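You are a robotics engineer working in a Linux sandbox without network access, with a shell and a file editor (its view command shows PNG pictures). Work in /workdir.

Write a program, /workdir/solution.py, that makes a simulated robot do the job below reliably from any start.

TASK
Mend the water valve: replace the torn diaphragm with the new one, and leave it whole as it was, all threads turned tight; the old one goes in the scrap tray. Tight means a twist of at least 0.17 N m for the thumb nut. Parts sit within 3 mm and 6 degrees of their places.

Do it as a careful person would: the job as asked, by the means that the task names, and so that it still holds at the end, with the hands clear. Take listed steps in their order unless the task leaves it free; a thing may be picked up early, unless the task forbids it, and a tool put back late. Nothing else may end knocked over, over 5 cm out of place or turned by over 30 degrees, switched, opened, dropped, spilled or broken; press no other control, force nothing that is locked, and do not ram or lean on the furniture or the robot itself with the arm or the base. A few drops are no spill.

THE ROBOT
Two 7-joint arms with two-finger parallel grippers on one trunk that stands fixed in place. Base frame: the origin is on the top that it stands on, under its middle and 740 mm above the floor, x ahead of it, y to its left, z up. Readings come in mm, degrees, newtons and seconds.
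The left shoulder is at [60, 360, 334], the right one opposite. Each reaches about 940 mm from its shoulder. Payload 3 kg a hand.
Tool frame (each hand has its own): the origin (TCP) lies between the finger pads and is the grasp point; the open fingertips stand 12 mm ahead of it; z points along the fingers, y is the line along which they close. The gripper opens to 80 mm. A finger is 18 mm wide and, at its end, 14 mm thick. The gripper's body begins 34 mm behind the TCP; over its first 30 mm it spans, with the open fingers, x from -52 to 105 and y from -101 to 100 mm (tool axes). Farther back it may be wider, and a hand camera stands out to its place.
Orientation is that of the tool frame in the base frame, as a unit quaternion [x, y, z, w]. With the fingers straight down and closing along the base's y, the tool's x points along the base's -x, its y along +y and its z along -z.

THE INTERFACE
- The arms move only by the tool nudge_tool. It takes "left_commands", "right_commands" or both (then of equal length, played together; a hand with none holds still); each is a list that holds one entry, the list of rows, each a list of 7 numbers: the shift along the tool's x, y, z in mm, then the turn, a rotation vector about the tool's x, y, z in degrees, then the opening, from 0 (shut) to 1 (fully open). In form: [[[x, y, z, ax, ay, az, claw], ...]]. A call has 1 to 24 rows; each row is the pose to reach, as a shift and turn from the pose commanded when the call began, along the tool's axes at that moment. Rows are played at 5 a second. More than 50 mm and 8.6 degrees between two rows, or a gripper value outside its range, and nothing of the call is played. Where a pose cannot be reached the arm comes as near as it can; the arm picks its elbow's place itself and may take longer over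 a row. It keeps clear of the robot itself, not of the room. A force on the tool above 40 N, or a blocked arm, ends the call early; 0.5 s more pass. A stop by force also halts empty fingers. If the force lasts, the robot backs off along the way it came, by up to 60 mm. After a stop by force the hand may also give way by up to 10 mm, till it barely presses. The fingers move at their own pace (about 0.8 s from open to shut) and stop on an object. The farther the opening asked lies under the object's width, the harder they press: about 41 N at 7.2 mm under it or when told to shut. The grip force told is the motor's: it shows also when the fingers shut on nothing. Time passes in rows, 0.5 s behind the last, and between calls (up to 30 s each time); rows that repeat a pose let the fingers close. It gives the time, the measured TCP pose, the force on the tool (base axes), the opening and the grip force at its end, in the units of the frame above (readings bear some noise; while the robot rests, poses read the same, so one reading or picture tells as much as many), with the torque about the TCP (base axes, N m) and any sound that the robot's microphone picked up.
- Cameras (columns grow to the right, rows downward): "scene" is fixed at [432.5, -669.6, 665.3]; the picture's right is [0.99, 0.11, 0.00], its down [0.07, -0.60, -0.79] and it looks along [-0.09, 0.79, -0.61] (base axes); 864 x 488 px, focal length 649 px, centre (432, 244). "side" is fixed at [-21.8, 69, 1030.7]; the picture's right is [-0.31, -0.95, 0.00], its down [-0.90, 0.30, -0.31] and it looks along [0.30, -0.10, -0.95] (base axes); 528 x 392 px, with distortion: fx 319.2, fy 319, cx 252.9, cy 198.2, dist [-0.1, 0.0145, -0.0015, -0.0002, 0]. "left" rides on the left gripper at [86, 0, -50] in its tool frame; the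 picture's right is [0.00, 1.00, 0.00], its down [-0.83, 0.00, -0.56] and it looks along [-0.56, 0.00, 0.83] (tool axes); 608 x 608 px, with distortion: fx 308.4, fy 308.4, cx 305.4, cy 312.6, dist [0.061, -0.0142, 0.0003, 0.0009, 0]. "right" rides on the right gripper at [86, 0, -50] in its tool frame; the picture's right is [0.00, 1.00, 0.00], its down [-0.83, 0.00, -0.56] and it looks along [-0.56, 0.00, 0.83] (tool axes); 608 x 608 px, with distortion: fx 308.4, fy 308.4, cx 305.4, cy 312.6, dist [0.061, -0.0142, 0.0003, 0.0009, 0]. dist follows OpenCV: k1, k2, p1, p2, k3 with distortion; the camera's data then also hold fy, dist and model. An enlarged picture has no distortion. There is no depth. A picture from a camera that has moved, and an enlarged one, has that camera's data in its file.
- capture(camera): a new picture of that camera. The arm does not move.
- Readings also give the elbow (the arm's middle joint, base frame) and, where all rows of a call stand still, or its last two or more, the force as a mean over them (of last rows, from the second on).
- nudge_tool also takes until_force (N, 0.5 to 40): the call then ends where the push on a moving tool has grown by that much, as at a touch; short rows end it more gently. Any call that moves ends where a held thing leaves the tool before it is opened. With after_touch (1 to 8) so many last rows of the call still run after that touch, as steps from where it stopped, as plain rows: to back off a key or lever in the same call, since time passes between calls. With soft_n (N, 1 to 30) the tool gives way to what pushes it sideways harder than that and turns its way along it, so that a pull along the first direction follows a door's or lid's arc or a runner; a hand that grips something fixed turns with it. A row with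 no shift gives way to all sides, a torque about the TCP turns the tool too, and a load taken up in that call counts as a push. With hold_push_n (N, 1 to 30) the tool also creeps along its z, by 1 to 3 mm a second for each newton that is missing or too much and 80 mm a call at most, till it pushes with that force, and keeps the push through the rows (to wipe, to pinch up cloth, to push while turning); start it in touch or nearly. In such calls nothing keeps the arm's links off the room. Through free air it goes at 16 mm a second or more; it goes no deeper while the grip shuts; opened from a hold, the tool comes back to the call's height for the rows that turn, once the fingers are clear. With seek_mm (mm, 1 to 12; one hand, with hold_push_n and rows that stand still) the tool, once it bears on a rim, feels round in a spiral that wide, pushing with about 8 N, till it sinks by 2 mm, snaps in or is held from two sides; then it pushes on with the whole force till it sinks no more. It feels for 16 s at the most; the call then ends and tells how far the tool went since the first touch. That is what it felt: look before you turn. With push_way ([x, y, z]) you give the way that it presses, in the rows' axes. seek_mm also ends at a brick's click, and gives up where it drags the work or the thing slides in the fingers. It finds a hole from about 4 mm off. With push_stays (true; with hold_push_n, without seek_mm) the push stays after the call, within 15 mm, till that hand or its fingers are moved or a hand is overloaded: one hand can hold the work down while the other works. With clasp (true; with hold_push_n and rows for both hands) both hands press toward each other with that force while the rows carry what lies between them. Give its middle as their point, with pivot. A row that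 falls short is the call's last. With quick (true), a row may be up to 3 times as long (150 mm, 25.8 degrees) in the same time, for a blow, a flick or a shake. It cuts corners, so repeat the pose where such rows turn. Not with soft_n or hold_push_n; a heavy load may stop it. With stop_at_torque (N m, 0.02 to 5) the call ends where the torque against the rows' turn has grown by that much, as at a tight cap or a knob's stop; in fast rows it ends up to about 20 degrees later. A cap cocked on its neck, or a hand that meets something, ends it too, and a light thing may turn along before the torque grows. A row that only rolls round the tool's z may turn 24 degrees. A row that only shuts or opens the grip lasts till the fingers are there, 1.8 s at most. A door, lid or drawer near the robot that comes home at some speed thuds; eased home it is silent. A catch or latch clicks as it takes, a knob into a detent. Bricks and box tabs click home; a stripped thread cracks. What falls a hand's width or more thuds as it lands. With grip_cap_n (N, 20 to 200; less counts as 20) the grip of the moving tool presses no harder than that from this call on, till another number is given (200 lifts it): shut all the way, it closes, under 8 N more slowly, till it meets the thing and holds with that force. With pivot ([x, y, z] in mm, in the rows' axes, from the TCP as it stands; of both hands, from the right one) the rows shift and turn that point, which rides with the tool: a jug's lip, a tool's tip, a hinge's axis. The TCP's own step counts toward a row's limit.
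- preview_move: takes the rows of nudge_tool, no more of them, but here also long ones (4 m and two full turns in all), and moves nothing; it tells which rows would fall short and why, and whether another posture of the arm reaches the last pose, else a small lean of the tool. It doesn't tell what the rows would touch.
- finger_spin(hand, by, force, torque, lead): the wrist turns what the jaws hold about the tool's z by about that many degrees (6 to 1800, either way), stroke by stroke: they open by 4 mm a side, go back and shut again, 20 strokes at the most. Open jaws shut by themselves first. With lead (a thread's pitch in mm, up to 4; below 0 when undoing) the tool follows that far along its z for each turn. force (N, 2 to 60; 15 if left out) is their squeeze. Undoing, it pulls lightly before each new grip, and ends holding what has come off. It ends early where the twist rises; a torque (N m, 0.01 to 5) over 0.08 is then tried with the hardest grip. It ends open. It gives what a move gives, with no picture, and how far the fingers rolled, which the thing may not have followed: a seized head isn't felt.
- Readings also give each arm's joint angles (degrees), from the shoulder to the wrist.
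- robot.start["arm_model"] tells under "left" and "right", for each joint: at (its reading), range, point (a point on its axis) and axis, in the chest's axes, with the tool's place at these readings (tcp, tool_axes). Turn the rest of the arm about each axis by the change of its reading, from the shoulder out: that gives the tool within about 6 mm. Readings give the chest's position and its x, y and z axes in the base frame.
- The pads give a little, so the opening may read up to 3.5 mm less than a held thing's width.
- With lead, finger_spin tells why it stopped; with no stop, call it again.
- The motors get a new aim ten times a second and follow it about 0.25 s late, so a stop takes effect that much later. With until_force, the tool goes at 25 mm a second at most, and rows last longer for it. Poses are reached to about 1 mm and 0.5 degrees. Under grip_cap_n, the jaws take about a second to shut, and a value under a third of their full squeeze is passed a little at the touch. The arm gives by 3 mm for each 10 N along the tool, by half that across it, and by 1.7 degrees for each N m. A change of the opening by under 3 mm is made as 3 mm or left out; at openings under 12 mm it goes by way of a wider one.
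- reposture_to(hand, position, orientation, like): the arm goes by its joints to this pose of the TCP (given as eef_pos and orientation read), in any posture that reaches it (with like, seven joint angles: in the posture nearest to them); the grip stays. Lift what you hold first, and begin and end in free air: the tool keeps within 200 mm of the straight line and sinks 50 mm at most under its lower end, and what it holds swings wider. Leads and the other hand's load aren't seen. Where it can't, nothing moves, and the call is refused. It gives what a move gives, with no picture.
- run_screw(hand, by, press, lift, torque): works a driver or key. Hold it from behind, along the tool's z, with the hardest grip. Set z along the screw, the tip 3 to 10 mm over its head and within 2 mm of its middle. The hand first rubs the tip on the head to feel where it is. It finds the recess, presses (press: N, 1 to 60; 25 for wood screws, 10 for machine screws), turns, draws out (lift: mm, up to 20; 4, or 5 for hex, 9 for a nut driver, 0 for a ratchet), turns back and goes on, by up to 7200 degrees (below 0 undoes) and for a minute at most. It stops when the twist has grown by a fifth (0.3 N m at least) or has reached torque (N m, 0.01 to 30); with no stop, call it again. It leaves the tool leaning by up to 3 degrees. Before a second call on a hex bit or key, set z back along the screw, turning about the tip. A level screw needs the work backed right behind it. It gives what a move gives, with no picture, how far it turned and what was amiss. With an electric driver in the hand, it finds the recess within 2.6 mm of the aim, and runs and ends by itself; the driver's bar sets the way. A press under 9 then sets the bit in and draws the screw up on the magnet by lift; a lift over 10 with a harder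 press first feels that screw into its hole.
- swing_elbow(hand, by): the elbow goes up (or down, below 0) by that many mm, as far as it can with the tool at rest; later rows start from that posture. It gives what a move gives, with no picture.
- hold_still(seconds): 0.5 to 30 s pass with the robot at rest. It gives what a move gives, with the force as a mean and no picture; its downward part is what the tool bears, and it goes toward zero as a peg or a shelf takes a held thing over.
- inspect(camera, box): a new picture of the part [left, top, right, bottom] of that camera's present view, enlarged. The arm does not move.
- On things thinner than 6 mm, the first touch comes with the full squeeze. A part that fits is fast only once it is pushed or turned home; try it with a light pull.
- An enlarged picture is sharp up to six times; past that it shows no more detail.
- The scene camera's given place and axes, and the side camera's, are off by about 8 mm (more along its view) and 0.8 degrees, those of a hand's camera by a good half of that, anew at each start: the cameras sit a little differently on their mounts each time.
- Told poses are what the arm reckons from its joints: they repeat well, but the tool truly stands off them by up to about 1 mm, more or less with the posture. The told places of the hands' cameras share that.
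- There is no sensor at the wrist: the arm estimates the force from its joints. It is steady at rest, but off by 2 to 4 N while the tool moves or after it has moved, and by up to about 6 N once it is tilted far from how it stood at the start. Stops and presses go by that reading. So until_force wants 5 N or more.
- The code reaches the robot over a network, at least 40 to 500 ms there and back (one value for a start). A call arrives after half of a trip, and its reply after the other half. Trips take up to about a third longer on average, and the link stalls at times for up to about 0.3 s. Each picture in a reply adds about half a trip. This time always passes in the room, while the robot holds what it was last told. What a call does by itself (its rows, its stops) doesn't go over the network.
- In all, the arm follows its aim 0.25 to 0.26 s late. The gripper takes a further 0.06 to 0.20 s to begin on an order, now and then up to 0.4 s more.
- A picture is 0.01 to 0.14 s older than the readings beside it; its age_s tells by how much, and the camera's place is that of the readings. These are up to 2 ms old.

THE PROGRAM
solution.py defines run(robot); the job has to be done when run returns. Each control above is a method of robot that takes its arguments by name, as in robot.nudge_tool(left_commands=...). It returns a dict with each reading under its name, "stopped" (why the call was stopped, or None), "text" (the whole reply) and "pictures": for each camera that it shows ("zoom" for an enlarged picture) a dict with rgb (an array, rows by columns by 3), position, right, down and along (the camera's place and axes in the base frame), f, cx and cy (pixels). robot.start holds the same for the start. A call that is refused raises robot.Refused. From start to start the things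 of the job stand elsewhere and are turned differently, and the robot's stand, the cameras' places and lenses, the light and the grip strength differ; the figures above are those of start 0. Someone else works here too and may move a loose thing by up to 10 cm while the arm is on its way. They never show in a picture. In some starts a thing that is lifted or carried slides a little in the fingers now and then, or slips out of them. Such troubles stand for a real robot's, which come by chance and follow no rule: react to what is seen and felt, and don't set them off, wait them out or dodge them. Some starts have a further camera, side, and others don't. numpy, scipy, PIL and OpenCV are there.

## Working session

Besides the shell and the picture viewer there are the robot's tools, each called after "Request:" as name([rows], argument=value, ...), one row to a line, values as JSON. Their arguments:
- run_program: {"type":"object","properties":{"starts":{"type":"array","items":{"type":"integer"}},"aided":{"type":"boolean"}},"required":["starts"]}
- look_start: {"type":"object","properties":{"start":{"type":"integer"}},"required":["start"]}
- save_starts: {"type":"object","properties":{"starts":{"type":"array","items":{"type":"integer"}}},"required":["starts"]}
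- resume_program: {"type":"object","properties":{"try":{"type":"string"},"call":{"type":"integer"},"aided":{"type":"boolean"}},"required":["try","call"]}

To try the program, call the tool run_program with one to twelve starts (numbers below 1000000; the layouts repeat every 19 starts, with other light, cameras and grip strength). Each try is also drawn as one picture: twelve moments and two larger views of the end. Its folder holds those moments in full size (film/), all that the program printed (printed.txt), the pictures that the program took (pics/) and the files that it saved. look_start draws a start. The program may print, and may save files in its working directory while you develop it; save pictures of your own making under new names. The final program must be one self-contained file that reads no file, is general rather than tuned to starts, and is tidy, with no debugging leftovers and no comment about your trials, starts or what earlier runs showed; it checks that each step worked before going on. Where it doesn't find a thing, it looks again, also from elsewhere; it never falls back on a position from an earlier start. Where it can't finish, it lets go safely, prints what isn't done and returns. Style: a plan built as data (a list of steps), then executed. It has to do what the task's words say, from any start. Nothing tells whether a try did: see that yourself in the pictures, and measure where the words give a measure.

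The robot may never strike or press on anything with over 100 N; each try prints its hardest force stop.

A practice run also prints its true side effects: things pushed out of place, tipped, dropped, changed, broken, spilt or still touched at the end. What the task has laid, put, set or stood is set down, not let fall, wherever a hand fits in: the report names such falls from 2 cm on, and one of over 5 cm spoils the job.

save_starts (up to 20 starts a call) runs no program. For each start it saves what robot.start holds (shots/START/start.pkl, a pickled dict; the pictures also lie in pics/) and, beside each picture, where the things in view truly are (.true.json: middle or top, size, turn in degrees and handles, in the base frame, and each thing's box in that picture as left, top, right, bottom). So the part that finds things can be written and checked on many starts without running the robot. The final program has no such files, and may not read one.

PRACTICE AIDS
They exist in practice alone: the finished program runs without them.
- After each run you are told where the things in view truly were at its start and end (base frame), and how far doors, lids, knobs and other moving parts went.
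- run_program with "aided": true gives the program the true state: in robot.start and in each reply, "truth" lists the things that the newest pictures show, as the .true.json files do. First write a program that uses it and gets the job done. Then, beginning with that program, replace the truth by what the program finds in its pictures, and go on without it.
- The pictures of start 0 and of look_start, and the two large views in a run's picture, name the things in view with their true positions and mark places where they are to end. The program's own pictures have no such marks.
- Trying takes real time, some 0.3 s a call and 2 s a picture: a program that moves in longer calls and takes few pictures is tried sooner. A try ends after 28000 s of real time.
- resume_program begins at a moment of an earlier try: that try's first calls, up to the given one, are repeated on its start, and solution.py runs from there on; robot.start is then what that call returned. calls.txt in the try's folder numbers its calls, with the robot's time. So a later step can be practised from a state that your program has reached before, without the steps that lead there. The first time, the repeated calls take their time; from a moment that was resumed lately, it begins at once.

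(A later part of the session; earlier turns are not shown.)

```bash
cd /workdir && sed -n 458,770p solution.py
```

```text
# ---------------------------------------------------------------- seeing

TINTS = {  # hue, how far from it, least and most saturation
    "any": (0, 180, 0, 1), "grey": (0, 180, 0, 0.3),
    "red": (0, 18, 0.4, 1), "orange": (24, 13, 0.48, 1), "brass": (45, 20, 0.3, 1)}
DIRECTIONS = 8    # edges are sorted into this many directions
COARSE = 4        # pixels to a cell of a depth map
GOOD = 0.5        # share of a thing's outline that has to be found in a picture

# How far a thing may be from where it is expected: mm along and degrees about its own axes.
STANDING = (20, 20, 0.2, 0.1, 0.1, 10)
SEATED = (3, 3, 1, 1, 1, 2)
HELD = (2, 2, 2, 3, 3, 4)
UNSURE = (20, 20, 10, 2, 2, 10)
ANYHOW = (5, 5, 5, 15, 15, 15)

# Turns that point z every way, some 20 degrees apart.
ALL_WAYS = [pose(turn=heading * UP) @ pose(turn=(tilt, 0, 0)) for tilt in range(0, 181, 20)
            for heading in np.arange(0, 360, 360 / max(1, round(18 * np.sin(np.radians(tilt)))))]


class View:
    """A picture of a hand camera. The mount is the camera's true pose in its told frame."""

    def __init__(self, picture, mount, white, blockers):
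        self.told = pose(picture["position"])
        axes = np.array([picture["right"], picture["down"], picture["along"]]).T
        self.told[:3, :3] = Rotation.from_matrix(axes).as_matrix()
        self.mount, self.blockers = mount, blockers
        self.focal = np.array([picture["f"], picture.get("fy", picture["f"])])
        self.principal = np.array([picture["cx"], picture["cy"]]) - 0.5
        self.distortion = np.array(picture.get("dist", np.zeros(5)), float)
        image = picture["rgb"] / white
        self.image = cv2.GaussianBlur((image * (115 / image.mean())).astype(np.float32), (0, 0), 0.8)
        self.size = np.array(self.image.shape[1::-1])

    @property
    def pose(self):
        return self.told @ self.mount

    @property
    def eye(self):
        return self.pose[:3, 3]

    def scale(self, point):
        """Pixels to a millimetre at a point."""
        return self.focal[0] / length(point - self.eye)

    def project(self, points):
        """Pixels and depths of points."""
        local = apply(inverse(self.pose), points)
        depth = np.maximum(local[..., 2], 1e-3)
        x, y = np.clip(local[..., 0] / depth, -3, 3), np.clip(local[..., 1] / depth, -3, 3)
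        if self.distortion.any():
            k1, k2, p1, p2, k3 = self.distortion
            r = np.minimum(x * x + y * y, 2.2)
            gain = 1 + r * (k1 + r * (k2 + r * k3)) + 2 * p1 * y + 2 * p2 * x
            x, y = x * gain + p2 * r, y * gain + p1 * r
        return np.stack([x, y], -1) * self.focal + self.principal, depth

    def normals(self, points, tangents):
        along = unit(self.project(points + 0.1 * tangents)[0] - self.project(points)[0])
        return along[:, ::-1] * (-1, 1)

    def depth_map(self, things):
        """Depth of the nearest of these things, or of the hand's own fingers, over the picture."""
        columns, rows = self.size // COARSE
        pixels = (grid(range(rows), range(columns))[:, ::-1] + 0.5) * COARSE
        flat = cv2.undistortPoints(((pixels - self.principal) / self.focal)[None], np.eye(3), self.distortion)
        ways = np.c_[flat.reshape(-1, 2), np.ones(len(pixels))] @ self.pose[:3, :3].T
        depths, directions = np.full(len(ways), np.inf), unit(ways)
        for thing in things:
            near = length(np.cross(directions, thing.centre - self.eye)) < thing.radius
            depths[near] = np.minimum(depths[near], thing.entry(thing.pose, self.eye, ways[near]))
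        return depths.reshape(rows, columns)

    @cached_property
    def gradients(self):
        return gradients_of(self.image)

    @cached_property
    def grain(self):
        """The gradient that noise alone gives."""
        return max(0.35, np.percentile(np.hypot(*map(length, self.gradients))[::3, ::3], 35))

    def tinted(self, tint):
        """A mask of the pixels that have a tint."""
        hue, saturation, _ = cv2.split(cv2.cvtColor(self.image + 4, cv2.COLOR_RGB2HSV))
        middle, spread, least, most = TINTS[tint]
        return np.uint8((np.abs((hue - middle + 180) % 360 - 180) <= spread) & (least <= saturation) & (saturation <= most))


class Clues:
    """The gradients of a view that tell of a thing, and the zone where its edges may lie."""

    def __init__(self, view, thing):
        mask = view.tinted(thing.tint)
        self.zone, self.grain, self.gradients = cv2.dilate(mask, np.ones((7, 7))), view.grain, view.gradients
        if thing.plain:
            self.gradients = gradients_of(cv2.GaussianBlur(np.float32(np.dstack([50 * mask] * 3)), (0, 0), 1.5))

    def edges(self):
        """Edge pixels in the zone, and the direction bin of every pixel."""
        strongest = np.hypot(*self.gradients).argmax(2)[..., None]
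        dx, dy = (np.take_along_axis(gradient, strongest, 2)[..., 0] for gradient in self.gradients)
        found = cv2.Canny((dx * 50).astype(np.int16), (dy * 50).astype(np.int16),
                          50 * (0.6 + self.grain), 50 * (1.5 + 2 * self.grain), L2gradient=True)
        return found * self.zone > 0, direction_bin(dx, dy)


def gradients_of(image):
    return [cv2.Sobel(image, cv2.CV_32F, dx, 1 - dx) / 8 for dx in (1, 0)]


def direction_bin(dx, dy):
    return np.round(np.arctan2(dy, dx) / np.pi * DIRECTIONS).astype(int) % DIRECTIONS


@dataclass
class Sighting:
    pose: np.ndarray
    support: float = 0.0   # share of the edges in view that lie on edges of the picture
    in_view: float = 0.0   # share of the outline that is in view
    evidence: float = 0.0  # grows with the length of the picture's edges that the pose accounts for

    @property
    def merit(self):
        return self.support * min(1.0, 0.4 + 1.5 * self.in_view)

    def __lt__(self, other):
        return self.merit < other.merit


class Finder:
    """Finds one thing in some views, given the other things that may hide it."""

    def __init__(self, thing, views, others):
        self.thing, self.views, self.others = thing, views, others
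        self.depths = {view: view.depth_map(others + view.blockers) for view in views}
        self.clues = {view: Clues(view, thing) for view in views}

    def visible(self, view, points):
        """Whole pixels of points, and which of them are in the picture and not hidden."""
        pixels, depth = view.project(points)
        inside = ((pixels > 3) & (pixels < view.size - 5)).all(-1)
        x, y = np.moveaxis(np.where(inside[..., None], pixels + 0.5, 0).astype(int), -1, 0)
        front = self.depths[view][y // COARSE, x // COARSE]
        return x, y, inside & (depth * (1 - 6 / view.focal[0]) - 3 < front)

    @cached_property
    def fresh_edges(self):
        """For each view the edges of the thing's tint, by direction, that no other thing accounts for."""
        result = {}
        for view in self.views:
            found, direction = self.clues[view].edges()
            known = np.zeros((DIRECTIONS,) + found.shape, np.uint8)
            for other in self.others:
                points, tangents = other.outline(other.pose, view.eye, max(0.5, 2.5 / view.scale(other.centre)))
                x, y, shown = self.visible(view, points)
                for shift in (-1, 0, 1):
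                    bins = (direction_bin(*view.normals(points, tangents).T) + shift) % DIRECTIONS
                    known[bins[shown], y[shown], x[shown]] = 1
            result[view] = np.array([found & (direction == index) & ~cv2.dilate(layer, np.ones((5, 5))).astype(bool)
                                     for index, layer in enumerate(known)])
        return result

    @cached_property
    def edge_distances(self):
        return {view: np.array([cv2.distanceTransform((~layer).astype(np.uint8), cv2.DIST_L2, 3)
                                for layer in edges | np.roll(edges, 1, 0) | np.roll(edges, -1, 0)])
                for view, edges in self.fresh_edges.items()}

    def likely_centres(self, centres, count):
        """Those centres round which all views show fresh edges in all directions."""
        total, weight = np.zeros(len(centres)), np.full(len(centres), 0.5)
        for view, edges in self.fresh_edges.items():
            x, y, shown = self.visible(view, centres)
            reach = (0.9 * self.thing.radius * view.scale(centres) + 2).astype(int)
            (x0, x1), (y0, y1) = (np.clip([at - reach, at + reach], 0, size) for at, size in zip((x, y), view.size))
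            for layer in edges:
                sums = cv2.integral(layer.astype(np.uint8))
                inside = sums[y1, x1] - sums[y0, x1] - sums[y1, x0] + sums[y0, x0]
                total += shown * np.tanh(inside / (0.6 * reach)) / DIRECTIONS
            weight += shown
        return centres[np.argsort(-total / weight)[:count]]

    def rank(self, centres, turns, step, count):
        """The best distinct poses among all that put the thing's middle at a centre with one of the turns."""
        thing = self.thing
        hits, tries = np.zeros((2, len(turns), len(centres)))
        cells = np.unique(np.round((centres - centres.mean(0))[:, :2] / max(110, thing.radius)), axis=0,
                          return_inverse=True)[1].ravel()
        for cell, (index, turn), view in itertools.product(np.unique(cells), enumerate(turns), self.views):
            members = cells == cell
            middle = centres[members].mean(0)
            points, tangents = thing.outline(pose(middle) @ turn @ pose(-thing.middle), view.eye, thing.radius / 5)
            x, y, shown = self.visible(view, centres[members, None] + (points - middle))
            gaps = self.edge_distances[view][direction_bin(*view.normals(points, tangents).T), y, x].clip(max=1e3)
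            hits[index, members] += (shown / (1 + (gaps / max(1.5, 0.7 * step * view.scale(middle))) ** 2)).sum(1)
            tries[index, members] += 0.75 * shown.sum(1) + 0.25 * len(points)
        scores, best = hits / (tries + 1), []
        rotations = np.array(turns)[:, :3, :3].reshape(-1, 9)
        while len(best) < count and scores.max() > 0:
            index, place = np.unravel_index(scores.argmax(), scores.shape)
            best.append(pose(centres[place]) @ turns[index] @ pose(-thing.middle))
            alike = length(rotations - rotations[index]) < 0.6
            scores[np.ix_(alike, length(centres - centres[place]) < 2.5 * step)] = 0
        return best

    def match(self, view, at, reach):
        """Pairs the outline at a pose with the picture's edges within reach (pixels) of it."""
        scale = view.scale(apply(at, self.thing.middle))
        points, tangents = self.thing.outline(at, view.eye, max(self.thing.radius / 40, 4 / scale))
        shown = self.visible(view, points)[2]
        points, tangents = points[shown], tangents[shown]
        if not len(points):
            return points, np.zeros((0, 2)), np.zeros(0), np.zeros(0), len(shown)
        normals, offsets = view.normals(points, tangents), span(reach + 1, 0.5)
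        along = normals[:, ::-1] * (1, -1)
        probes = view.project(points)[0][:, None] + offsets[:, None] * normals[:, None]
        dx, dy = (sum(cv2.remap(gradient, (probes + shift * along[:, None]).astype(np.float32), None, cv2.INTER_CUBIC)
                      for shift in (-1, 1)) / 2 for gradient in self.clues[view].gradients)
        across, lengthwise = (length(dx * way[:, :1, None] + dy * way[:, 1:, None]) for way in (normals, along))
        before, here, after = across[:, :-2], across[:, 1:-1], across[:, 2:]
        peaks = (here > before) & (here >= after) & (here > 0.5 + 1.3 * view.grain) & (here > 2 * lengthwise[:, 1:-1])
        zone = cv2.remap(self.clues[view].zone, probes[:, 1:-1].astype(np.float32), None, cv2.INTER_NEAREST)
        strength = zone * peaks * here / (here + 2 + 2 * view.grain)
        pick = np.arange(len(points)), (strength * np.exp(-(offsets[1:-1] / reach) ** 2)).argmax(1)
        bend = np.minimum(before[pick] - 2 * here[pick] + after[pick], -1e-6)
        gaps = offsets[1:-1][pick[1]] + np.clip(0.25 * (before[pick] - after[pick]) / bend, -0.5, 0.5)
        return points, normals, gaps, strength[pick], len(shown)

    def fit(self, start, spread, reach):
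        """Draws a pose onto the edges, from reach (mm) away.

        The spread tells how far (mm, degrees; own axes) the thing may plausibly be from the start.
        """
        at, stiffness = start, np.diag(1 / np.square(np.array(spread, float)))
        for share in (1, 0.7, 0.45, 0.25, 0.12, 0, 0):
            offset = inverse(start) @ at
            matrix, pull = stiffness.copy(), -stiffness @ np.r_[offset[:3, 3], turn_of(offset)]
            on_edge = shown = total = 0
            for view in self.views:
                scale = view.scale(apply(at, self.thing.middle))
                pixels = max(2.0, (5 if self.thing.plain else 0.4) * scale, share * reach * scale)
                points, normals, gaps, strength, count = self.match(view, at, pixels)
                levers = np.radians(points - at[:3, 3])
                shifts = [0 * points + axis for axis in at[:3, :3].T] + [np.cross(axis, levers) for axis in at[:3, :3].T]
                slopes = ((view.project(points + 0.1 * np.array(shifts))[0] - view.project(points)[0]) * normals).sum(2) * 10
                weights = strength / (1 + (gaps / (0.3 * pixels)) ** 2) ** 2 / (0.3 * pixels) ** 2 / 4
                matrix += slopes * weights @ slopes.T
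                pull += slopes @ (weights * gaps)
                on_edge += ((strength > 0) & (np.abs(gaps) < 0.5 * pixels)).sum()
                shown, total = shown + len(points), total + count
            change = np.linalg.solve(matrix, pull)
            at = at @ pose(change[:3], change[3:])
        support = on_edge / (shown + 3)
        return Sighting(at, support, shown / (total + 1), on_edge * support ** 2)

    def near(self, guess, reach, spread, yaws=(0,), rolls=(0,), rise=0.0):
        """The best sighting within reach (mm) beside a guess, and within rise above or below it."""
        step = min(reach / 4, self.thing.radius / 12)
        centres = apply(guess, self.thing.middle) + grid(span(reach, step), span(reach, step), span(rise, step))
        if len(centres) > 3000:
            centres = self.likely_centres(centres, 3000)
        turns = [pose(turn=yaw * UP) @ turn_only(guess) @ pose(turn=(roll, 0, 0)) for yaw in yaws for roll in rolls]
        starts = self.rank(centres, turns, step, 4 if reach < 25 else 10)
        best = max(self.fit(start, spread, 1.5 * step) for start in [guess] + starts)
        if step > 2.5:
            finer = self.near(best.pose, step, spread, span(3 * (len(yaws) > 1), 1.5), rise=min(rise, step))
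            return max(best, finer)
        for _ in range(2):
            best = max(best, self.fit(best.pose, spread, 3))
        return best

    def any_way(self, place, reach):
        """The best sighting within reach (mm) of a place on the table, however the part lies there.

        Its round core is found first, and then its turn about the core's axis.
        """
        part, core = self.thing, Finder(self.thing.core, self.views, self.others)
        step = core.thing.radius / 5.5
        centres = place + grid(span(reach, step), span(reach, step), np.arange(7, 115, step))
        gaps = clearance(centres, self.others)
        centres = core.likely_centres(centres[(gaps > -4) & (gaps < core.thing.radius)], 4000)
        nudges = [pose(turn=turn) for turn in grid(span(8, 8), span(8, 8), [0])]
        sightings = [Sighting(part.pose)]
        for start in core.rank(centres, ALL_WAYS, step, 16):
            around = apply(start, part.middle) + grid(*[span(step, step / 3)] * 3)
            for at in core.rank(around, [turn_only(start) @ nudge for nudge in nudges], step / 2, 1):
                at = core.fit(at, ANYHOW, step).pose
                spins = [turn_only(at) @ pose(turn=yaw * UP) for yaw in part.yaws]
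                sightings += [self.fit(spun, ANYHOW, step / 2) for spun in self.rank(apply(at, [part.middle]), spins, step / 2, 1)]
        return max(sightings, key=lambda seen: seen.evidence * (clearance(apply(seen.pose, part.skin), self.others).min() > -5))


def solve_mount(told, seen):
    """The camera's mount and the valve's pose from its told poses and the valve as seen from each; and the misfit."""
    first = told[0] @ seen[0]

    def errors(x):
        mount, at = pose(x[:3], x[3:6]), first @ pose(x[6:9], x[9:])
        offsets = [inverse(at) @ camera @ mount @ valve for camera, valve in zip(told, seen)]
        return np.concatenate([offset[:3, 3] for offset in offsets] + [turn_of(offset) for offset in offsets]
                              + [x[:3] / 30, x[3:6] / 2, [10 * (at[2, 3] - RIM_HEIGHT)]])

    x = least_squares(errors, np.zeros(12), loss="soft_l1", f_scale=0.5).x
    return pose(x[:3], x[3:6]), first @ pose(x[6:9], x[9:]), length(errors(x)[:3 * len(told)]) / len(told) ** 0.5


# ---------------------------------------------------------------- an arm with its hand and camera
```

```bash
cd /workdir && sed -n 768,1190p solution.py
```

```text
# ---------------------------------------------------------------- an arm with its hand and camera

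FULL_OPENING = 80.0
CRUISE = 345.0        # at this height of the TCP a hand clears all that stands on the table
REACH = (335, 780)    # from the shoulder, seen from above: nearer, the arm folds up
EASY_REACH = 650      # farther, it may have to lean round the other arm
WRIST = np.vstack([Cylinder(52, -60, 115).skin(25), Block((-45, -300, -35), (45, -60, 35)).skin(35)])
JOINT_MARGINS = np.array([10, 10, 10, 5, 10, 8, 32])
JOINT_STEPS = np.array([3, 3, 3, 3.5, 5, 5, 6])  # degrees a row
WORK_CENTRE = np.array([280.0, 0.0, 0.0])  # of the part of the table that both arms reach


class Arm:
    def __init__(self, robot, name):
        self.robot, self.name = robot, name
        self.load = self.grip = None  # the part in the fingers, and its pose in the tool frame
        self.load_width = 0.0
        self.read(robot.start)
        self.opening = min(self.width, FULL_OPENING)
        model, picture = robot.start["arm_model"][name], robot.start["pictures"][name]
        chest = pose(robot.start["chest position"])
        chest[:3, :3] = np.transpose(robot.start["chest axes"])
        self.axes, self.points = unit(model["axis"] @ chest[:3, :3].T), apply(chest, model["point"])
        self.ranges, self.shoulder = np.array(model["range"]), self.points[0]
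        self.first_joints, self.first_pose = self.joints, self.pose
        outward = np.sign(self.shoulder[1])
        self.hub, self.ahead, self.aside = (
            hand_down(place * (1, 1, 0) + CRUISE * UP, self.easy_yaw(place))
            for place in (WORK_CENTRE, self.shoulder + (390, 50 * outward, 0), self.shoulder + (60, 370 * outward, 0)))
        self.mount, self.white = pose(), None
        self.first_view = View(picture, self.mount, 128, [])

    # ------------------------------------------------------------ kinematics

    def links(self, joints):
        """How each link has moved since the start, at these joint angles."""
        turns = [pose(point, axis * angle) @ pose(-point)
                 for axis, point, angle in zip(self.axes, self.points, joints - self.first_joints)]
        return np.array(list(itertools.accumulate(turns, np.matmul)))

    def tool_at(self, joints):
        return self.links(joints)[-1] @ self.first_pose

    def wrist_at(self, joints):
        """Points on the forearm and the wrist's housing, which bulges on the side that faces the other arm."""
        inward = -np.sign(self.shoulder[1]) * self.axes[5]
        onward = np.sign(self.axes[4] @ (self.points[5] - self.points[3])) * self.axes[4]
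        frame = pose(self.points[5])
        frame[:3, :3] = np.c_[np.cross(onward, inward), onward, inward]
        return apply(self.links(joints)[4] @ frame, WRIST)

    def posture(self, tool):
        """The joint angles that reach a tool pose with the elbow up, or None."""
        joints = np.array([0.0, 0, 0, 120, 0, 60, 0])
        upright = np.diag([0, 0, 0.02, 0, 0.01, 0, 0])
        for _ in range(25):
            links = self.links(joints)
            at = links[-1] @ self.first_pose
            axes = np.einsum("nij,nj->ni", links[:, :3, :3], self.axes)
            levers = at[:3, 3] - [apply(link, point) for link, point in zip(links, self.points)]
            slopes = np.c_[np.radians(np.cross(axes, levers)), 5 * axes].T
            error = np.r_[tool[:3, 3] - at[:3, 3], 5 * turn_of(tool @ inverse(at))]
            change = np.linalg.lstsq(np.vstack([slopes, upright]), np.r_[error, -upright @ joints], rcond=None)[0]
            joints += change * min(1, 40 / (np.abs(change).max() + 1e-9))
            if length(error) < 0.5 and np.abs(change).max() < 1:
                middle = self.ranges[6].mean()
                joints[6] = middle + (joints[6] - middle + 180) % 360 - 180
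                room = np.minimum(joints - self.ranges[:, 0], self.ranges[:, 1] - joints)
                return joints if (room > JOINT_MARGINS).all() else None
        return None

    def ease(self, point):
        """How far a point lies inside the ring that the arm works in."""
        distance = length(point[:2] - self.shoulder[:2])
        return min(distance - REACH[0], REACH[1] - distance)

    def easy_yaw(self, point):
        """The hand's yaw over a point that has the wrist in the middle of its range."""
        x, y, _ = point - self.shoulder
        return np.degrees(np.arctan2(y, x)) + np.sign(self.shoulder[1]) * self.ranges[6].mean()

    # ------------------------------------------------------------ the load

    def take(self, part):
        self.load, self.load_width, self.grip = part, self.width, inverse(self.pose) @ part.pose

    def squash(self, share):
        """Notes that the fingers squash the load to this share of its width."""
        self.load.squash = inverse(self.grip) @ np.diag([1, share, 1, 1]) @ self.grip

    @property
    def bulk(self):
        """Points all over the hand and its load, in the tool frame."""
        load = [apply(self.grip, self.load.skin)] if self.load else []
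        return np.vstack([PALM, finger_points(round(self.width))] + load)

    def release(self):
        if self.load:
            self.load.squash, self.load = pose(), None

    # ------------------------------------------------------------ moving

    def read(self, reply):
        self.pose = pose(reply[self.name + "_eef_pos"])
        self.pose[:3, :3] = Rotation.from_quat(reply[self.name + "_orientation"]).as_matrix()
        self.joints, self.width = np.array(reply[self.name + "_joint angles"]), reply[self.name + "_width"]
        if self.load:
            self.load.pose = self.pose @ self.grip
            if self.width < self.load_width - 5:
                part = self.load
                part.sure = False
                self.release()
                raise Setback(f"the {part.name} slipped out of the fingers")
        return reply["stopped"]

    def gap(self, goal):
        return length(goal[:3, 3] - self.pose[:3, 3])

    def play(self, rows, **options):
        """Plays rows of shift and turn, and tells why they were stopped, if they were."""
        rows = [[*map(float, row), self.opening / FULL_OPENING] for row in rows]
        return self.read(self.robot.nudge_tool(**{self.name + "_commands": [rows]}, **options))

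    def rows_to(self, path):
        rows, last = [], np.zeros(3)
        for step in inverse(self.pose) @ np.array(path):
            turn = turn_of(step)
            last = min(turn, turn - 360 * unit(turn), key=lambda same: length(same - last))
            rows.append(np.r_[step[:3, 3], last])
        return rows

    def can_follow(self, track, beyond):
        """Whether the robot's preview passes a track, thinned out to fit one call, and the poses beyond it."""
        path = track[::-1 - len(track) // (24 - len(beyond))][::-1] + beyond
        rows = [[*map(float, row), 1.0] for row in self.rows_to(path)]
        return "every row is in reach" in self.robot.preview_move(**{self.name + "_commands": [rows]})["text"]

    def follow(self, waypoints, pace):
        """Goes through free air, at a pace in mm a row. Tells whether the arm got to the end."""
        while waypoints:
            path = [step for start, goal in zip([self.pose] + waypoints, waypoints)
                    for step in between(start, goal, pace)]
            if self.play(self.rows_to(path[:24])):
                raise Setback(f"the {self.name} arm was stopped on its way")
            if self.gap(path[:24][-1]) > 8:
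                return False
            waypoints = path[24:]
        return True

    def settle(self, goal, pace=10):
        """Goes straight to a pose and trims what is left."""
        for _ in range(4):
            if self.gap(goal) < 0.35 and length(turn_of(inverse(self.pose) @ goal)) < 0.5:
                break
            self.follow([goal], pace)

    def feel(self, goal, force=6):
        """Goes slowly toward a pose, and tells whether it met something."""
        pace = max(1.5, self.gap(goal) / 23)
        return bool(self.play(self.rows_to(between(self.pose, goal, pace)), until_force=force))

    def press(self, way, seek):
        """Presses lightly along a way; the tool gives way sideways, or feels round as wide as seek (mm)."""
        options = {"seek_mm": seek + 1} if seek else {"soft_n": 2}
        self.play(np.zeros((10, 6)), hold_push_n=8, push_way=(way @ self.pose[:3, :3]).tolist(), **options)

    def open_to(self, opening, gently=False):
        """Sets the fingers, and from now on how hard they may squeeze."""
        self.opening = min(opening, FULL_OPENING)
        for _ in range(2):
            if not self.play(np.zeros((1, 6)), grip_cap_n=20 if gently else 200):
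                break

    def roll(self, angle, opening, sink=0.0):
        """Sets the fingers, then rolls round the tool's axis while sinking along it."""
        self.opening = opening
        return self.play(np.outer(steps(0, 1, 23.5 / max(abs(angle), 1)), [0, 0, sink, 0, 0, angle]))

    @property
    def wound(self):
        """How far the tool is rolled from the middle of the wrist's range."""
        return np.sign(self.axes[6] @ self.first_pose[:3, 2]) * (self.joints[6] - self.ranges[6].mean())

    def wind(self, angle, opening):
        if self.roll(angle - self.wound, opening):
            raise Setback(f"the {self.name} wrist was stopped")

    def meets_twist(self, torque):
        """Grips what is between the fingers, turns it a little, and tells whether it withstood a torque."""
        reason = self.read(self.robot.finger_spin(hand=self.name, by=60, force=40, torque=torque, lead=PITCH))
        self.opening = self.width
        return "rose to the torque" in (reason or "")

    def swing_to(self, *stops):
        """Rises clear of everything, then goes by the joints from stop to stop, with the elbow up."""
        if self.pose[2, 3] < CRUISE - 5:
            self.follow([raised(self.pose, CRUISE - self.pose[2, 3])], 40)
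        for tool in stops:
            self.read(self.robot.reposture_to(hand=self.name, position=tool[:3, 3].tolist(),
                                              orientation=Rotation.from_matrix(tool[:3, :3]).as_quat().tolist(),
                                              like=self.posture(tool).tolist()))

    def rest(self):
        self.swing_to(self.ahead, self.aside)

    # ------------------------------------------------------------ the camera

    def view(self, centre=None, radius=None):
        """A new picture: the whole view, or enlarged round a point."""
        if centre is None or self.white is None:
            picture = self.robot.capture(camera=self.name)["pictures"][self.name]
            if self.white is None:
                table = picture["rgb"][:len(picture["rgb"]) // 4]
                self.white = np.median(table.reshape(-1, 3), axis=0)
        if centre is not None:
            point, size = apply(self.first_pose @ inverse(self.pose), centre), self.first_view.size
            half = int(np.clip(1.1 * radius * self.first_view.scale(point), size.min() / 12, size.min() / 2))
            middle = np.clip(self.first_view.project(point)[0].astype(int), half, size - half)
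            box = np.r_[middle - half, middle + half].tolist()
            picture = self.robot.inspect(camera=self.name, box=box)["pictures"]["zoom"]
        return View(picture, self.mount, self.white, [Thing("hand", fingers(self.width) + [HAND_BODY], pose=self.pose)])


# ---------------------------------------------------------------- what is where, and getting about

SLACK = 11      # the fingers open by this much more than a part is wide
SPARE = 4       # the arm must be able to go this much nearer to the mast and the other arm than planned
FAR_EDGE = 690  # the arms go no farther ahead, for the wall behind the table


class Bench:
    """The things and the arms. One arm works at a time while the other rests aside."""

    def __init__(self, robot):
        self.arms = {name: Arm(robot, name) for name in ("left", "right")}
        self.arm = None
        self.mast, self.trunk = mast(), robot_body([arm.shoulder for arm in self.arms.values()])
        self.body, self.frame, self.tray = valve_body(), valve_frame(), scrap_tray()
        self.parts = [valve_cover(), thumb_nut("first nut", -STUD_Y), thumb_nut("second nut", STUD_Y), push_plate(),
                      diaphragm("torn diaphragm", "grey", True), diaphragm("new diaphragm", "red", False)]
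        self.things = [self.body, self.frame, leaflet(), self.tray] + self.parts
        self.taken = []         # spots where something was felt that should not be there
        self.tried = []         # tool poses of the grips that were tried in this step
        self.disturbed = False  # a mishap may have shifted the parts in the open valve

    def others(self, *left_out):
        return [thing for thing in self.things if thing.sure and thing not in left_out]

    @property
    def valve(self):
        return Group([self.body] + [part for part in self.parts if part.seated])

    def landing(self, part):
        """Where a part comes to rest when it is put in: on its seat, or on the end of its thread."""
        return self.body.pose @ pose(part.seat + part.thread * UP)

    # ------------------------------------------------------------ moving

    def use(self, arm):
        """Hands the work to an arm, or brings it back to the hub if its elbow has strayed or it is hemmed in."""
        if self.arm not in (None, arm):
            self.withdraw()
        if self.arm is None:
            self.arm = arm
            arm.swing_to(arm.ahead, arm.hub)
        elif abs(arm.joints[2]) > 35 or not self.route(arm.hub):
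            self.travel(arm.hub)
            arm.swing_to(arm.hub)

    def withdraw(self):
        if self.arm:
            self.travel(self.arm.hub)
            self.arm.rest()
            self.arm = None

    def arms_for(self, *points):
        """The arms by how easily they reach all the points, or else the first of them."""
        def merit(arm):
            ease = min(arm.ease(point) for point in points)
            return (ease > 0, min(ease, 60) if ease > 0 else arm.ease(points[0]), arm is self.arm)
        return sorted(self.arms.values(), key=merit, reverse=True)

    def best_arm(self, point):
        return self.arms_for(point)[0]

    def has_room(self, tool, opening, part, margin, room=headroom):
        """Whether the arm reaches a pose, with such room between the hand and all things but the part."""
        tips, palm, others = apply(tool, finger_points(opening)), apply(tool, PALM), self.others(part)
        if (tips[:, 2].min() < 1.5 or palm[:, 2].min() < 5 or room(tips, others, min(1.5, margin - 1.5)) < 0
                or room(palm, others, margin) < 0 or self.trunk.distance(palm).min() < margin):
            return False
        joints = self.arm.posture(tool)
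        if joints is None:
            return False
        wrist = self.arm.wrist_at(joints)
        return min(wrist[:, 2].min() - 15, FAR_EDGE - wrist[:, 0].max(), headroom(wrist, others, 15),
                   self.mast.distance(wrist).min() - 20) > 0

    def arch(self, track, postures):
        """The poses of a track, raised in one arch that is just high enough to clear all things."""
        bulk, others, needs = self.arm.bulk, self.others(self.arm.load), []
        for step, joints in zip(track, postures):
            points = np.vstack([apply(step, bulk), self.arm.wrist_at(joints)])
            needs.append(step[2, 3] - min(headroom(points, others, 10), points[:, 2].min() - 10))
        heights = np.minimum(np.maximum.accumulate(needs), np.maximum.accumulate(needs[::-1])[::-1])
        return [raised(step, max(0, height - step[2, 3])) for step, height in zip(track, maximum_filter1d(heights, 3))]

    def tracks(self, last):
        """Ways through the joint angles to a posture: straight, or by the middle of the table."""
        arm = self.arm
        middle = arm.posture(hand_down(WORK_CENTRE + 130 * UP))[:6]
        for first in (arm.joints, arm.posture(arm.pose)):
            if first is not None:
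                for stops in ([first, last], [first, np.r_[middle, first[6]], np.r_[middle, last[6]], last]):
                    legs = [np.linspace(start, end, int(np.abs((end - start) / JOINT_STEPS).max()) + 2)[1:]
                            for start, end in zip(stops, stops[1:])]
                    yield np.vstack([first, *legs])

    def route(self, goal, beyond=()):
        """A clear way to a pose from which the poses beyond are in reach, with room to spare; or None."""
        arm, last = self.arm, self.arm.posture(goal)
        if last is None:
            return None
        toward_trunk = SPARE * np.array([-1, -np.sign(arm.shoulder[1]), 0])
        beyond = [*beyond, *(moved(step, toward_trunk) for step in reversed([goal, *beyond]))]
        for postures in self.tracks(last):
            track = self.arch([arm.pose, *map(arm.tool_at, postures[1:-1]), goal], postures) + [goal]
            if all(self.trunk.distance(apply(step, PALM)).min() > 4 for step in track) and arm.can_follow(track, beyond):
                return track
        return None

    def travel(self, goal, beyond=()):
        """Goes to a pose if the arm can get there, and on to the poses beyond. Tells whether it went."""
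        route = self.route(goal, beyond)
        return bool(route) and self.arm.follow(route, 40)

    # ------------------------------------------------------------ looking

    def finder(self, thing, views):
        return Finder(thing, views, self.others(*thing.members) + [self.trunk])

    def find(self, thing, views, reach, spread, least=GOOD, **search):
        """Looks for a thing round its believed pose, and notes where it is. Tells whether it was seen."""
        return self.note(thing, self.finder(thing, views).near(thing.pose, reach, spread, **search), least)

    def note(self, thing, sighting, least):
        if sighting.merit < least:
            return False
        for member, offset in thing.members.items():
            member.pose, member.sure = sighting.pose @ offset, True
        if thing is self.arm.load:
            self.arm.grip = inverse(self.arm.pose) @ thing.pose
        return True

    def close_view(self, thing):
        return self.arm.view(apply(thing.pose, thing.middle), min(thing.radius, 65 if isinstance(thing, Group) else 90) + 10)

    def look(self, thing):
        """Takes a close look at a thing that should be where it is believed to be."""
        views = [self.close_view(thing)]
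        if thing is self.arm.load:
            yaws = span(6 * thing.keyed, 6)
            return (self.find(thing, views, 5, HELD, 0.65, rise=5, yaws=yaws)
                    or self.find(thing, views, 10, ANYHOW, rise=16, yaws=yaws))
        if isinstance(thing, Group):
            return self.find(thing, views, 5, SEATED, 0.35, rise=2, rolls=span(2, 1))
        if thing in self.valve.members:
            return self.find(thing, views, 5, SEATED, rise=2)
        if thing.standing:
            thing.pose = grounded(thing.pose)
            return self.find(thing, views, max(9, thing.radius / 4), STANDING)
        return self.find(thing, views, 6, ANYHOW, rise=4)

    def gauge(self, part):
        """Sees how much the fingers squash the soft part that they have just gripped."""
        finder = self.finder(part, [self.close_view(part)])

        def sighting(share):
            self.arm.squash(share)
            return finder.fit(part.pose, HELD, 2)
        self.arm.squash(max(steps(0.7, 1, 0.01), key=sighting))

    def lookouts(self, place, height, yaws):
        """Stops over a place at each of the yaws, or as near to it as the hand has room."""
        for yaw in yaws:
            for position in np.linspace(place + height * UP, self.arm.hub[:3, 3], 6):
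                lookout = hand_down(position, yaw)
                if self.has_room(lookout, FULL_OPENING, self.arm.load, 15) and self.travel(lookout):
                    yield lookout
                    break

    def scan(self, thing, point, reach, height):
        """The best sighting of a thing within reach of a point, from three sides."""
        place = point * (1, 1, 0)
        if not self.arm.load:
            self.use(self.best_arm(place))
        yaws = self.arm.easy_yaw(place) + np.copysign(100, self.arm.wound) * span(1, 1)
        finder = self.finder(thing, [self.arm.view(point, reach + thing.radius) for _ in self.lookouts(place, height, yaws)])
        upright = finder.near(pose(place), reach, STANDING, thing.yaws)
        if upright.merit > 0.75 or thing not in self.parts:
            return upright
        seated = finder.near(self.landing(thing), 8, ANYHOW, rise=5)
        return max(upright, seated, finder.any_way(place, reach), key=lambda sighting: sighting.evidence)

    def search(self, thing):
        """Finds a thing that is not where it was: round that place first, then all over the table."""
        last, centre = thing.pose, thing.centre * (1, 1, 0) + 20 * UP
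        places = WORK_CENTRE + grid((-150, 50, 250), span(400, 200), [20])
        for place in [centre] + sorted(places, key=lambda place: length(place - centre)):
            sighting = glimpse = self.scan(thing, place, 130, 200)
            if 0.3 < glimpse.merit < 0.7:
                sighting = self.scan(thing, apply(glimpse.pose, thing.middle), 25, 140)
            if self.note(thing, sighting, min(0.55, 1.1 - glimpse.merit)):
                if thing.pose[:3, 1] @ last[:3, 1] < 0:
                    thing.pose = thing.pose @ pose(turn=180 * UP)
                return
        raise Failure(f"the {thing.name} was not found")


# ---------------------------------------------------------------- the steps of the job
```

```bash
cd /workdir && sed -n 1187,1460p solution.py
```

```text
# ---------------------------------------------------------------- the steps of the job

STROKE = 258.0                  # degrees that the wrist turns a nut at a time
FEED = PITCH * STROKE / 360     # how far the nut travels in a stroke
TIGHT = 0.3                     # N m that a nut is tried with, well over the 0.17 that it must have
DROP = 50                       # from this height a part is lowered by feel
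MOST_LEAN = 72                  # degrees that a hand may lean to set a part down
HOVER = 40                      # from this far the fingers go for a part


@dataclass
class Choice:
    """A pose for the tool, the pose from which it goes straight there, and the width between the pads."""
    hover: np.ndarray
    tool: np.ndarray
    width: float
    slack: float = SLACK

    @property
    def opening(self):
        return min(round(self.width) + self.slack, FULL_OPENING)

    def way_back(self):
        yield self.tool
        yield from between(self.tool, self.hover, 8)


class Job(Bench):
    def clear_hands(self):
        for arm in self.arms.values():
            arm.rest()

    # ------------------------------------------------------------ getting to know the scene

    def find_valve(self):
        self.use(self.best_arm(WORK_CENTRE))
        self.body.pose, self.frame.pose = pose(WORK_CENTRE + RIM_HEIGHT * UP), pose(WORK_CENTRE)
        for part in self.parts:
            part.pose = self.body.pose @ pose(part.seat)
        for _ in self.lookouts(WORK_CENTRE, CRUISE, (0, -20, 45, 110, 180, -110)):
            whole = Group([*self.valve.members, self.frame])
            if self.find(whole, [self.arm.view()], 260, UNSURE, yaws=span(85, 10)):
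                return
        raise Failure("the valve was not found")

    def calibrate(self, arm):
        """Finds how a hand's camera sits on its mount, from views of the valve from all round."""
        self.use(arm)
        centre = self.body.pose[:3, 3] * (1, 1, 0)
        centre += max(0, 15 - arm.ease(centre)) * unit((centre - arm.shoulder) * (1, 1, 0))
        views, seen = [], []
        self.travel(hand_down(centre + 130 * UP, arm.easy_yaw(centre)))
        for angle in span(130, 65):
            arm.wind(angle, FULL_OPENING)
            view = self.close_view(self.valve)
            if self.find(self.valve, [view], 20 if len(views) < 3 else 6, UNSURE, rise=10):
                views.append(view)
                seen.append(inverse(view.pose) @ self.body.pose)
                arm.mount, at, misfit = solve_mount([view.told for view in views], seen)
                self.note(self.valve, Sighting(at), 0)
        if len(views) < 4 or misfit > 1.0:
            raise Setback(f"the views of the {arm.name} camera do not agree")
        self.frame.pose = grounded(at)
        arm.wind(0, FULL_OPENING)

    def survey(self, *things):
        views = []
        for _ in self.lookouts(WORK_CENTRE - (60, 0, 0), CRUISE, (20, -10, 60, 110, 180, -110)):
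            views.append(self.arm.view())
            for thing in things:
                if len(views) > 1 and not thing.sure:
                    thing.pose = pose(WORK_CENTRE)
                    self.find(thing, views[-3:], 420, STANDING, least=0.6, yaws=thing.yaws)
            if all(thing.sure for thing in things):
                break
        for thing in things:
            self.locate(thing)

    def locate(self, thing):
        if not thing.sure:
            self.search(thing)
            if thing in self.parts:
                thing.seated = self.in_place(thing, thing.thread)

    def offset(self, part):
        """The part's pose as seen from its place in the whole valve."""
        return inverse(self.body.pose @ pose(part.seat)) @ part.pose

    def in_place(self, part, play=0.0):
        """Whether a part is in its place, or at most the play above it.

        A hard part cannot get that low unless it is centred, so it may seem to be farther aside than a soft one.
        """
        offset = self.offset(part)
        return (length(offset[:2, 3]) < (2.5 if part.soft else 5) and -2.5 < offset[2, 3] < play + 2.5
                and tilt_of(offset) < 4 and (not part.keyed or abs(yaw_of(offset)) < 4))

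    def check(self, part):
        """Looks at a part that should be at hand, and finds it if it is not."""
        if part.seated:
            self.look(self.valve)
        part.sure = self.look(part)
        part.seated = part.sure and self.in_place(part, part.thread)
        self.locate(part)

    # ------------------------------------------------------------ picking up and setting down

    def awkwardness(self, tool):
        """Small for a hand that is square to the valve, so that it sees both studs, and has its wrist at ease."""
        easy = hand_down(tool[:3, 3], self.arm.easy_yaw(tool[:3, 3]))
        return 3 * abs(tool[:3, 0] @ self.body.pose[:3, 1]) - tool[:3, 0] @ easy[:3, 0] / 2

    def approach(self, part, choices):
        """Goes to the hover pose of the first choice that has room, and gives that choice."""
        for margin, options in zip((12, 4, 2), itertools.tee(choices, 3)):
            for choice in options:
                if (all(self.has_room(step, choice.opening, part, margin, leeway) for step in choice.way_back())
                        and self.has_room(choice.hover, choice.opening, self.arm.load, margin)
                        and self.travel(choice.hover, [choice.tool, choice.tool @ pose(-HOVER * UP)])):
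                    return choice
        return None

    def holds(self, part):
        """Rows of cost, tool pose and width for the proper holds on a part; those along its axis cost least."""
        holds = list(itertools.islice(part.holds(), 1 if part.seated else None))
        for spin in range(0, 360, 15):
            turn = pose(turn=spin * UP)
            upright = (self.body.pose if part.keyed else part.pose) @ turn @ holds[0][1]
            if not part.keyed or self.arm.posture(upright) is not None:
                cost = self.awkwardness(upright)
                yield from ((lean + cost, part.pose @ turn @ tool, width) for lean, tool, width in holds)

    def choices(self, grips, slack):
        """The grips from above, the cheapest first, and those last that are like one that came to nothing."""
        def cost(grip):
            return grip[0] + 25 * sum(length(((tried - grip[1]) / (1, 1, 1, 40)).ravel()) < 1 for tried in self.tried)
        return [Choice(tool @ pose(-HOVER * UP), tool, width, slack)
                for _, tool, width in sorted(grips, key=cost) if tool[2, 2] < -0.5]

    def enclose(self, part, goal=None):
        """Brings the open fingers round a part, and gives its width between them."""
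        for arm in self.arms_for(part.centre, part.centre if goal is None else goal):
            self.use(arm)
            choice = (self.approach(part, self.choices(self.holds(part), SLACK))
                      or not part.seated and self.approach(part, self.choices(part.pinches(), SLACK // 2)))
            if choice:
                break
        else:
            raise Failure(f"there is no room to grip the {part.name}")
        self.tried.append(choice.tool)
        target = apply(inverse(part.pose), choice.tool[:3, 3])
        if part.seated:
            self.look(self.valve)
        if not self.look(part):
            part.sure = part.seated = False
            raise Setback(f"the {part.name} is not where it was")
        tool = pose(apply(part.pose, target)) @ turn_only(choice.tool)
        self.arm.open_to(choice.opening)
        self.arm.follow([tool @ pose((10 - HOVER) * UP)], 10)
        if self.arm.feel(tool, force=10) or self.arm.gap(tool) > 4:
            self.back_off()
            raise Setback(f"the fingers did not get to the {part.name}")
        self.arm.settle(tool)
        return choice.width

    def grip(self, part, width):
        opening = self.arm.opening
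        self.arm.open_to(0)
        if not width / 3 < self.arm.width < width + 2:
            self.arm.open_to(opening)
            self.back_off()
            raise Setback(f"the fingers missed the {part.name}")
        self.arm.take(part)
        part.seated = False
        if part.soft:
            self.gauge(part)

    def way_out(self, part):
        """The steepest direction in which the hand can take a gripped part from among the other things."""
        others = self.others(part)
        points = apply(self.arm.pose, self.arm.bulk)
        gaps = clearance(points, others)
        points = points[(gaps > 1) & (gaps < HOVER)]
        return max((turn[:3, 2] for turn in ALL_WAYS if turn[2, 2] > 0),
                   key=lambda way: min(0, clearance(points + steps(0, HOVER, 4)[:, None, None] * way, others).min()))

    def pick(self, part, goal=None):
        if self.arm.load not in (None, part):
            self.set_aside(self.arm.load)
        self.locate(part)
        if part.thread:
            self.unscrew(part)
        if self.arm.load is None:
            seated = part.seated
            self.grip(part, self.enclose(part, goal))
            low = self.arm.pose
            if self.arm.feel(moved(low, (part.lead_in + 4) * UP if seated else HOVER * self.way_out(part)), force=15):
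                self.arm.feel(low)
                self.let_go()
                self.check(part)
                raise Setback(f"the {part.name} was caught")

    def back_off(self):
        self.arm.follow([self.arm.pose @ pose(-HOVER * UP)], 15)

    def let_go(self):
        self.arm.release()
        self.arm.open_to(self.arm.width + SLACK)
        self.back_off()

    def free_fingers(self):
        """Lowers whatever the shut fingers may still hold onto what is below, and lets it go."""
        arm = self.arm
        if arm and arm.opening == 0:
            arm.release()
            arm.open_to(0)
            if arm.width > 2:
                arm.feel(raised(arm.pose, min(0, 16 - arm.pose[2, 3])))
            self.let_go()

    def free_spots(self, part, goal):
        """Poses on the bare table with room for the part and for fingers round it, the handiest first."""
        (height, width), taker = part.hold, self.best_arm(goal)

        def cost(place):
            stretch = max(length(place[:2] - arm.shoulder[:2]) for arm in (self.arm, taker)) - EASY_REACH
            cramp = 200 - self.trunk.distance(place)
            return length(place - part.centre) + 4 * max(0, stretch) + 2 * max(0, cramp) + 1000 * (taker.ease(place) < 15)
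        for quarter in (0, 2, 1, 3) if part.keyed else (0,):
            turn = pose(turn=(yaw_of(self.body.pose) + 90 * quarter) * UP)
            footprint = apply(turn, part.skin[::len(part.skin) // 60]) * (1, 1, 0) + 2 * UP
            places, given = WORK_CENTRE + grid(span(240, 12), span(480, 12), [0]), []
            for thing in self.others(part) + self.taken + [self.trunk]:
                places = places[thing.distance(places[:, None] + footprint).min(1) > (32 if thing in self.parts else 18)]
            for place in sorted(places, key=cost):
                spot = moved(turn, place)
                if (self.arm.ease(place) > 15 and all(length(place - other) > 35 for other in given)
                        and any(self.has_room(spot @ hand_down(height * UP, yaw), width + SLACK, part, 20)
                                for yaw in (0, 180, 135, -135))):
                    given.append(place)
                    yield spot

    def rests(self, part):
        """Poses in which the hand can rest the held part on a top, from the most upright to the easiest."""
        hold, rests = inverse(self.arm.grip), []
        tips = finger_points(round(self.arm.width) + SLACK)
        for tilt in np.unique((180 - tilt_of(hold) - steps(0, MOST_LEAN, 3)).clip(0))[::-1]:
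            at = pose(turn=tilt * unit(np.cross(UP, hold[:3, 2])))
            foot = apply(at, part.skin)[:, 2].min()
            lowest = min(foot, apply(at @ hold, tips)[:, 2].min() - 2, apply(at @ hold, PALM)[:, 2].min() - 6)
            if foot - lowest < (12 if part.soft else 1) or not rests:
                rests.insert(0, raised(at, -lowest))
        return rests[:-1:8] + rests[-1:]

    def ways_down(self, part, spot, rest):
        tools = (spot @ pose(turn=yaw * UP) @ rest @ inverse(self.arm.grip) for yaw in part.free_yaws)
        return [Choice(raised(tool, DROP), tool, self.arm.width) for tool in sorted(tools, key=self.awkwardness)]

    def can_right(self, part, at):
        """Whether a part let go at a pose will stand, or else lie where a leaning hand can take it by its top."""
        place, yaw = at[:3, 3] * (1, 1, 0) + 25 * UP, np.degrees(np.arctan2(at[1, 2], at[0, 2]))
        tools = (hand_down(place, yaw + turn) @ pose(turn=(0, lean, 0)) for turn, lean in ((0, 50), (180, -32)))
        return tilt_of(at) < part.tipping or any(self.has_room(tool, FULL_OPENING, part, 45) for tool in tools)

    def set_down(self, part, tool, floor=0.0):
        """Lowers the held part by feel onto a floor, to where the tool has this pose, and lets it go."""
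        self.arm.feel(raised(tool, -min(8, apply(tool, PALM)[:, 2].min() - 2)))
        if self.arm.pose[2, 3] > tool[2, 3] + 10:
            self.taken.append(Thing("taken spot", [Cylinder(25, 0, 10)], pose=pose(part.centre * (1, 1, 0))))
            self.arm.follow([raised(tool, DROP)], 15)
            raise Setback(f"something lies where the {part.name} was to go")
        self.let_go()
```

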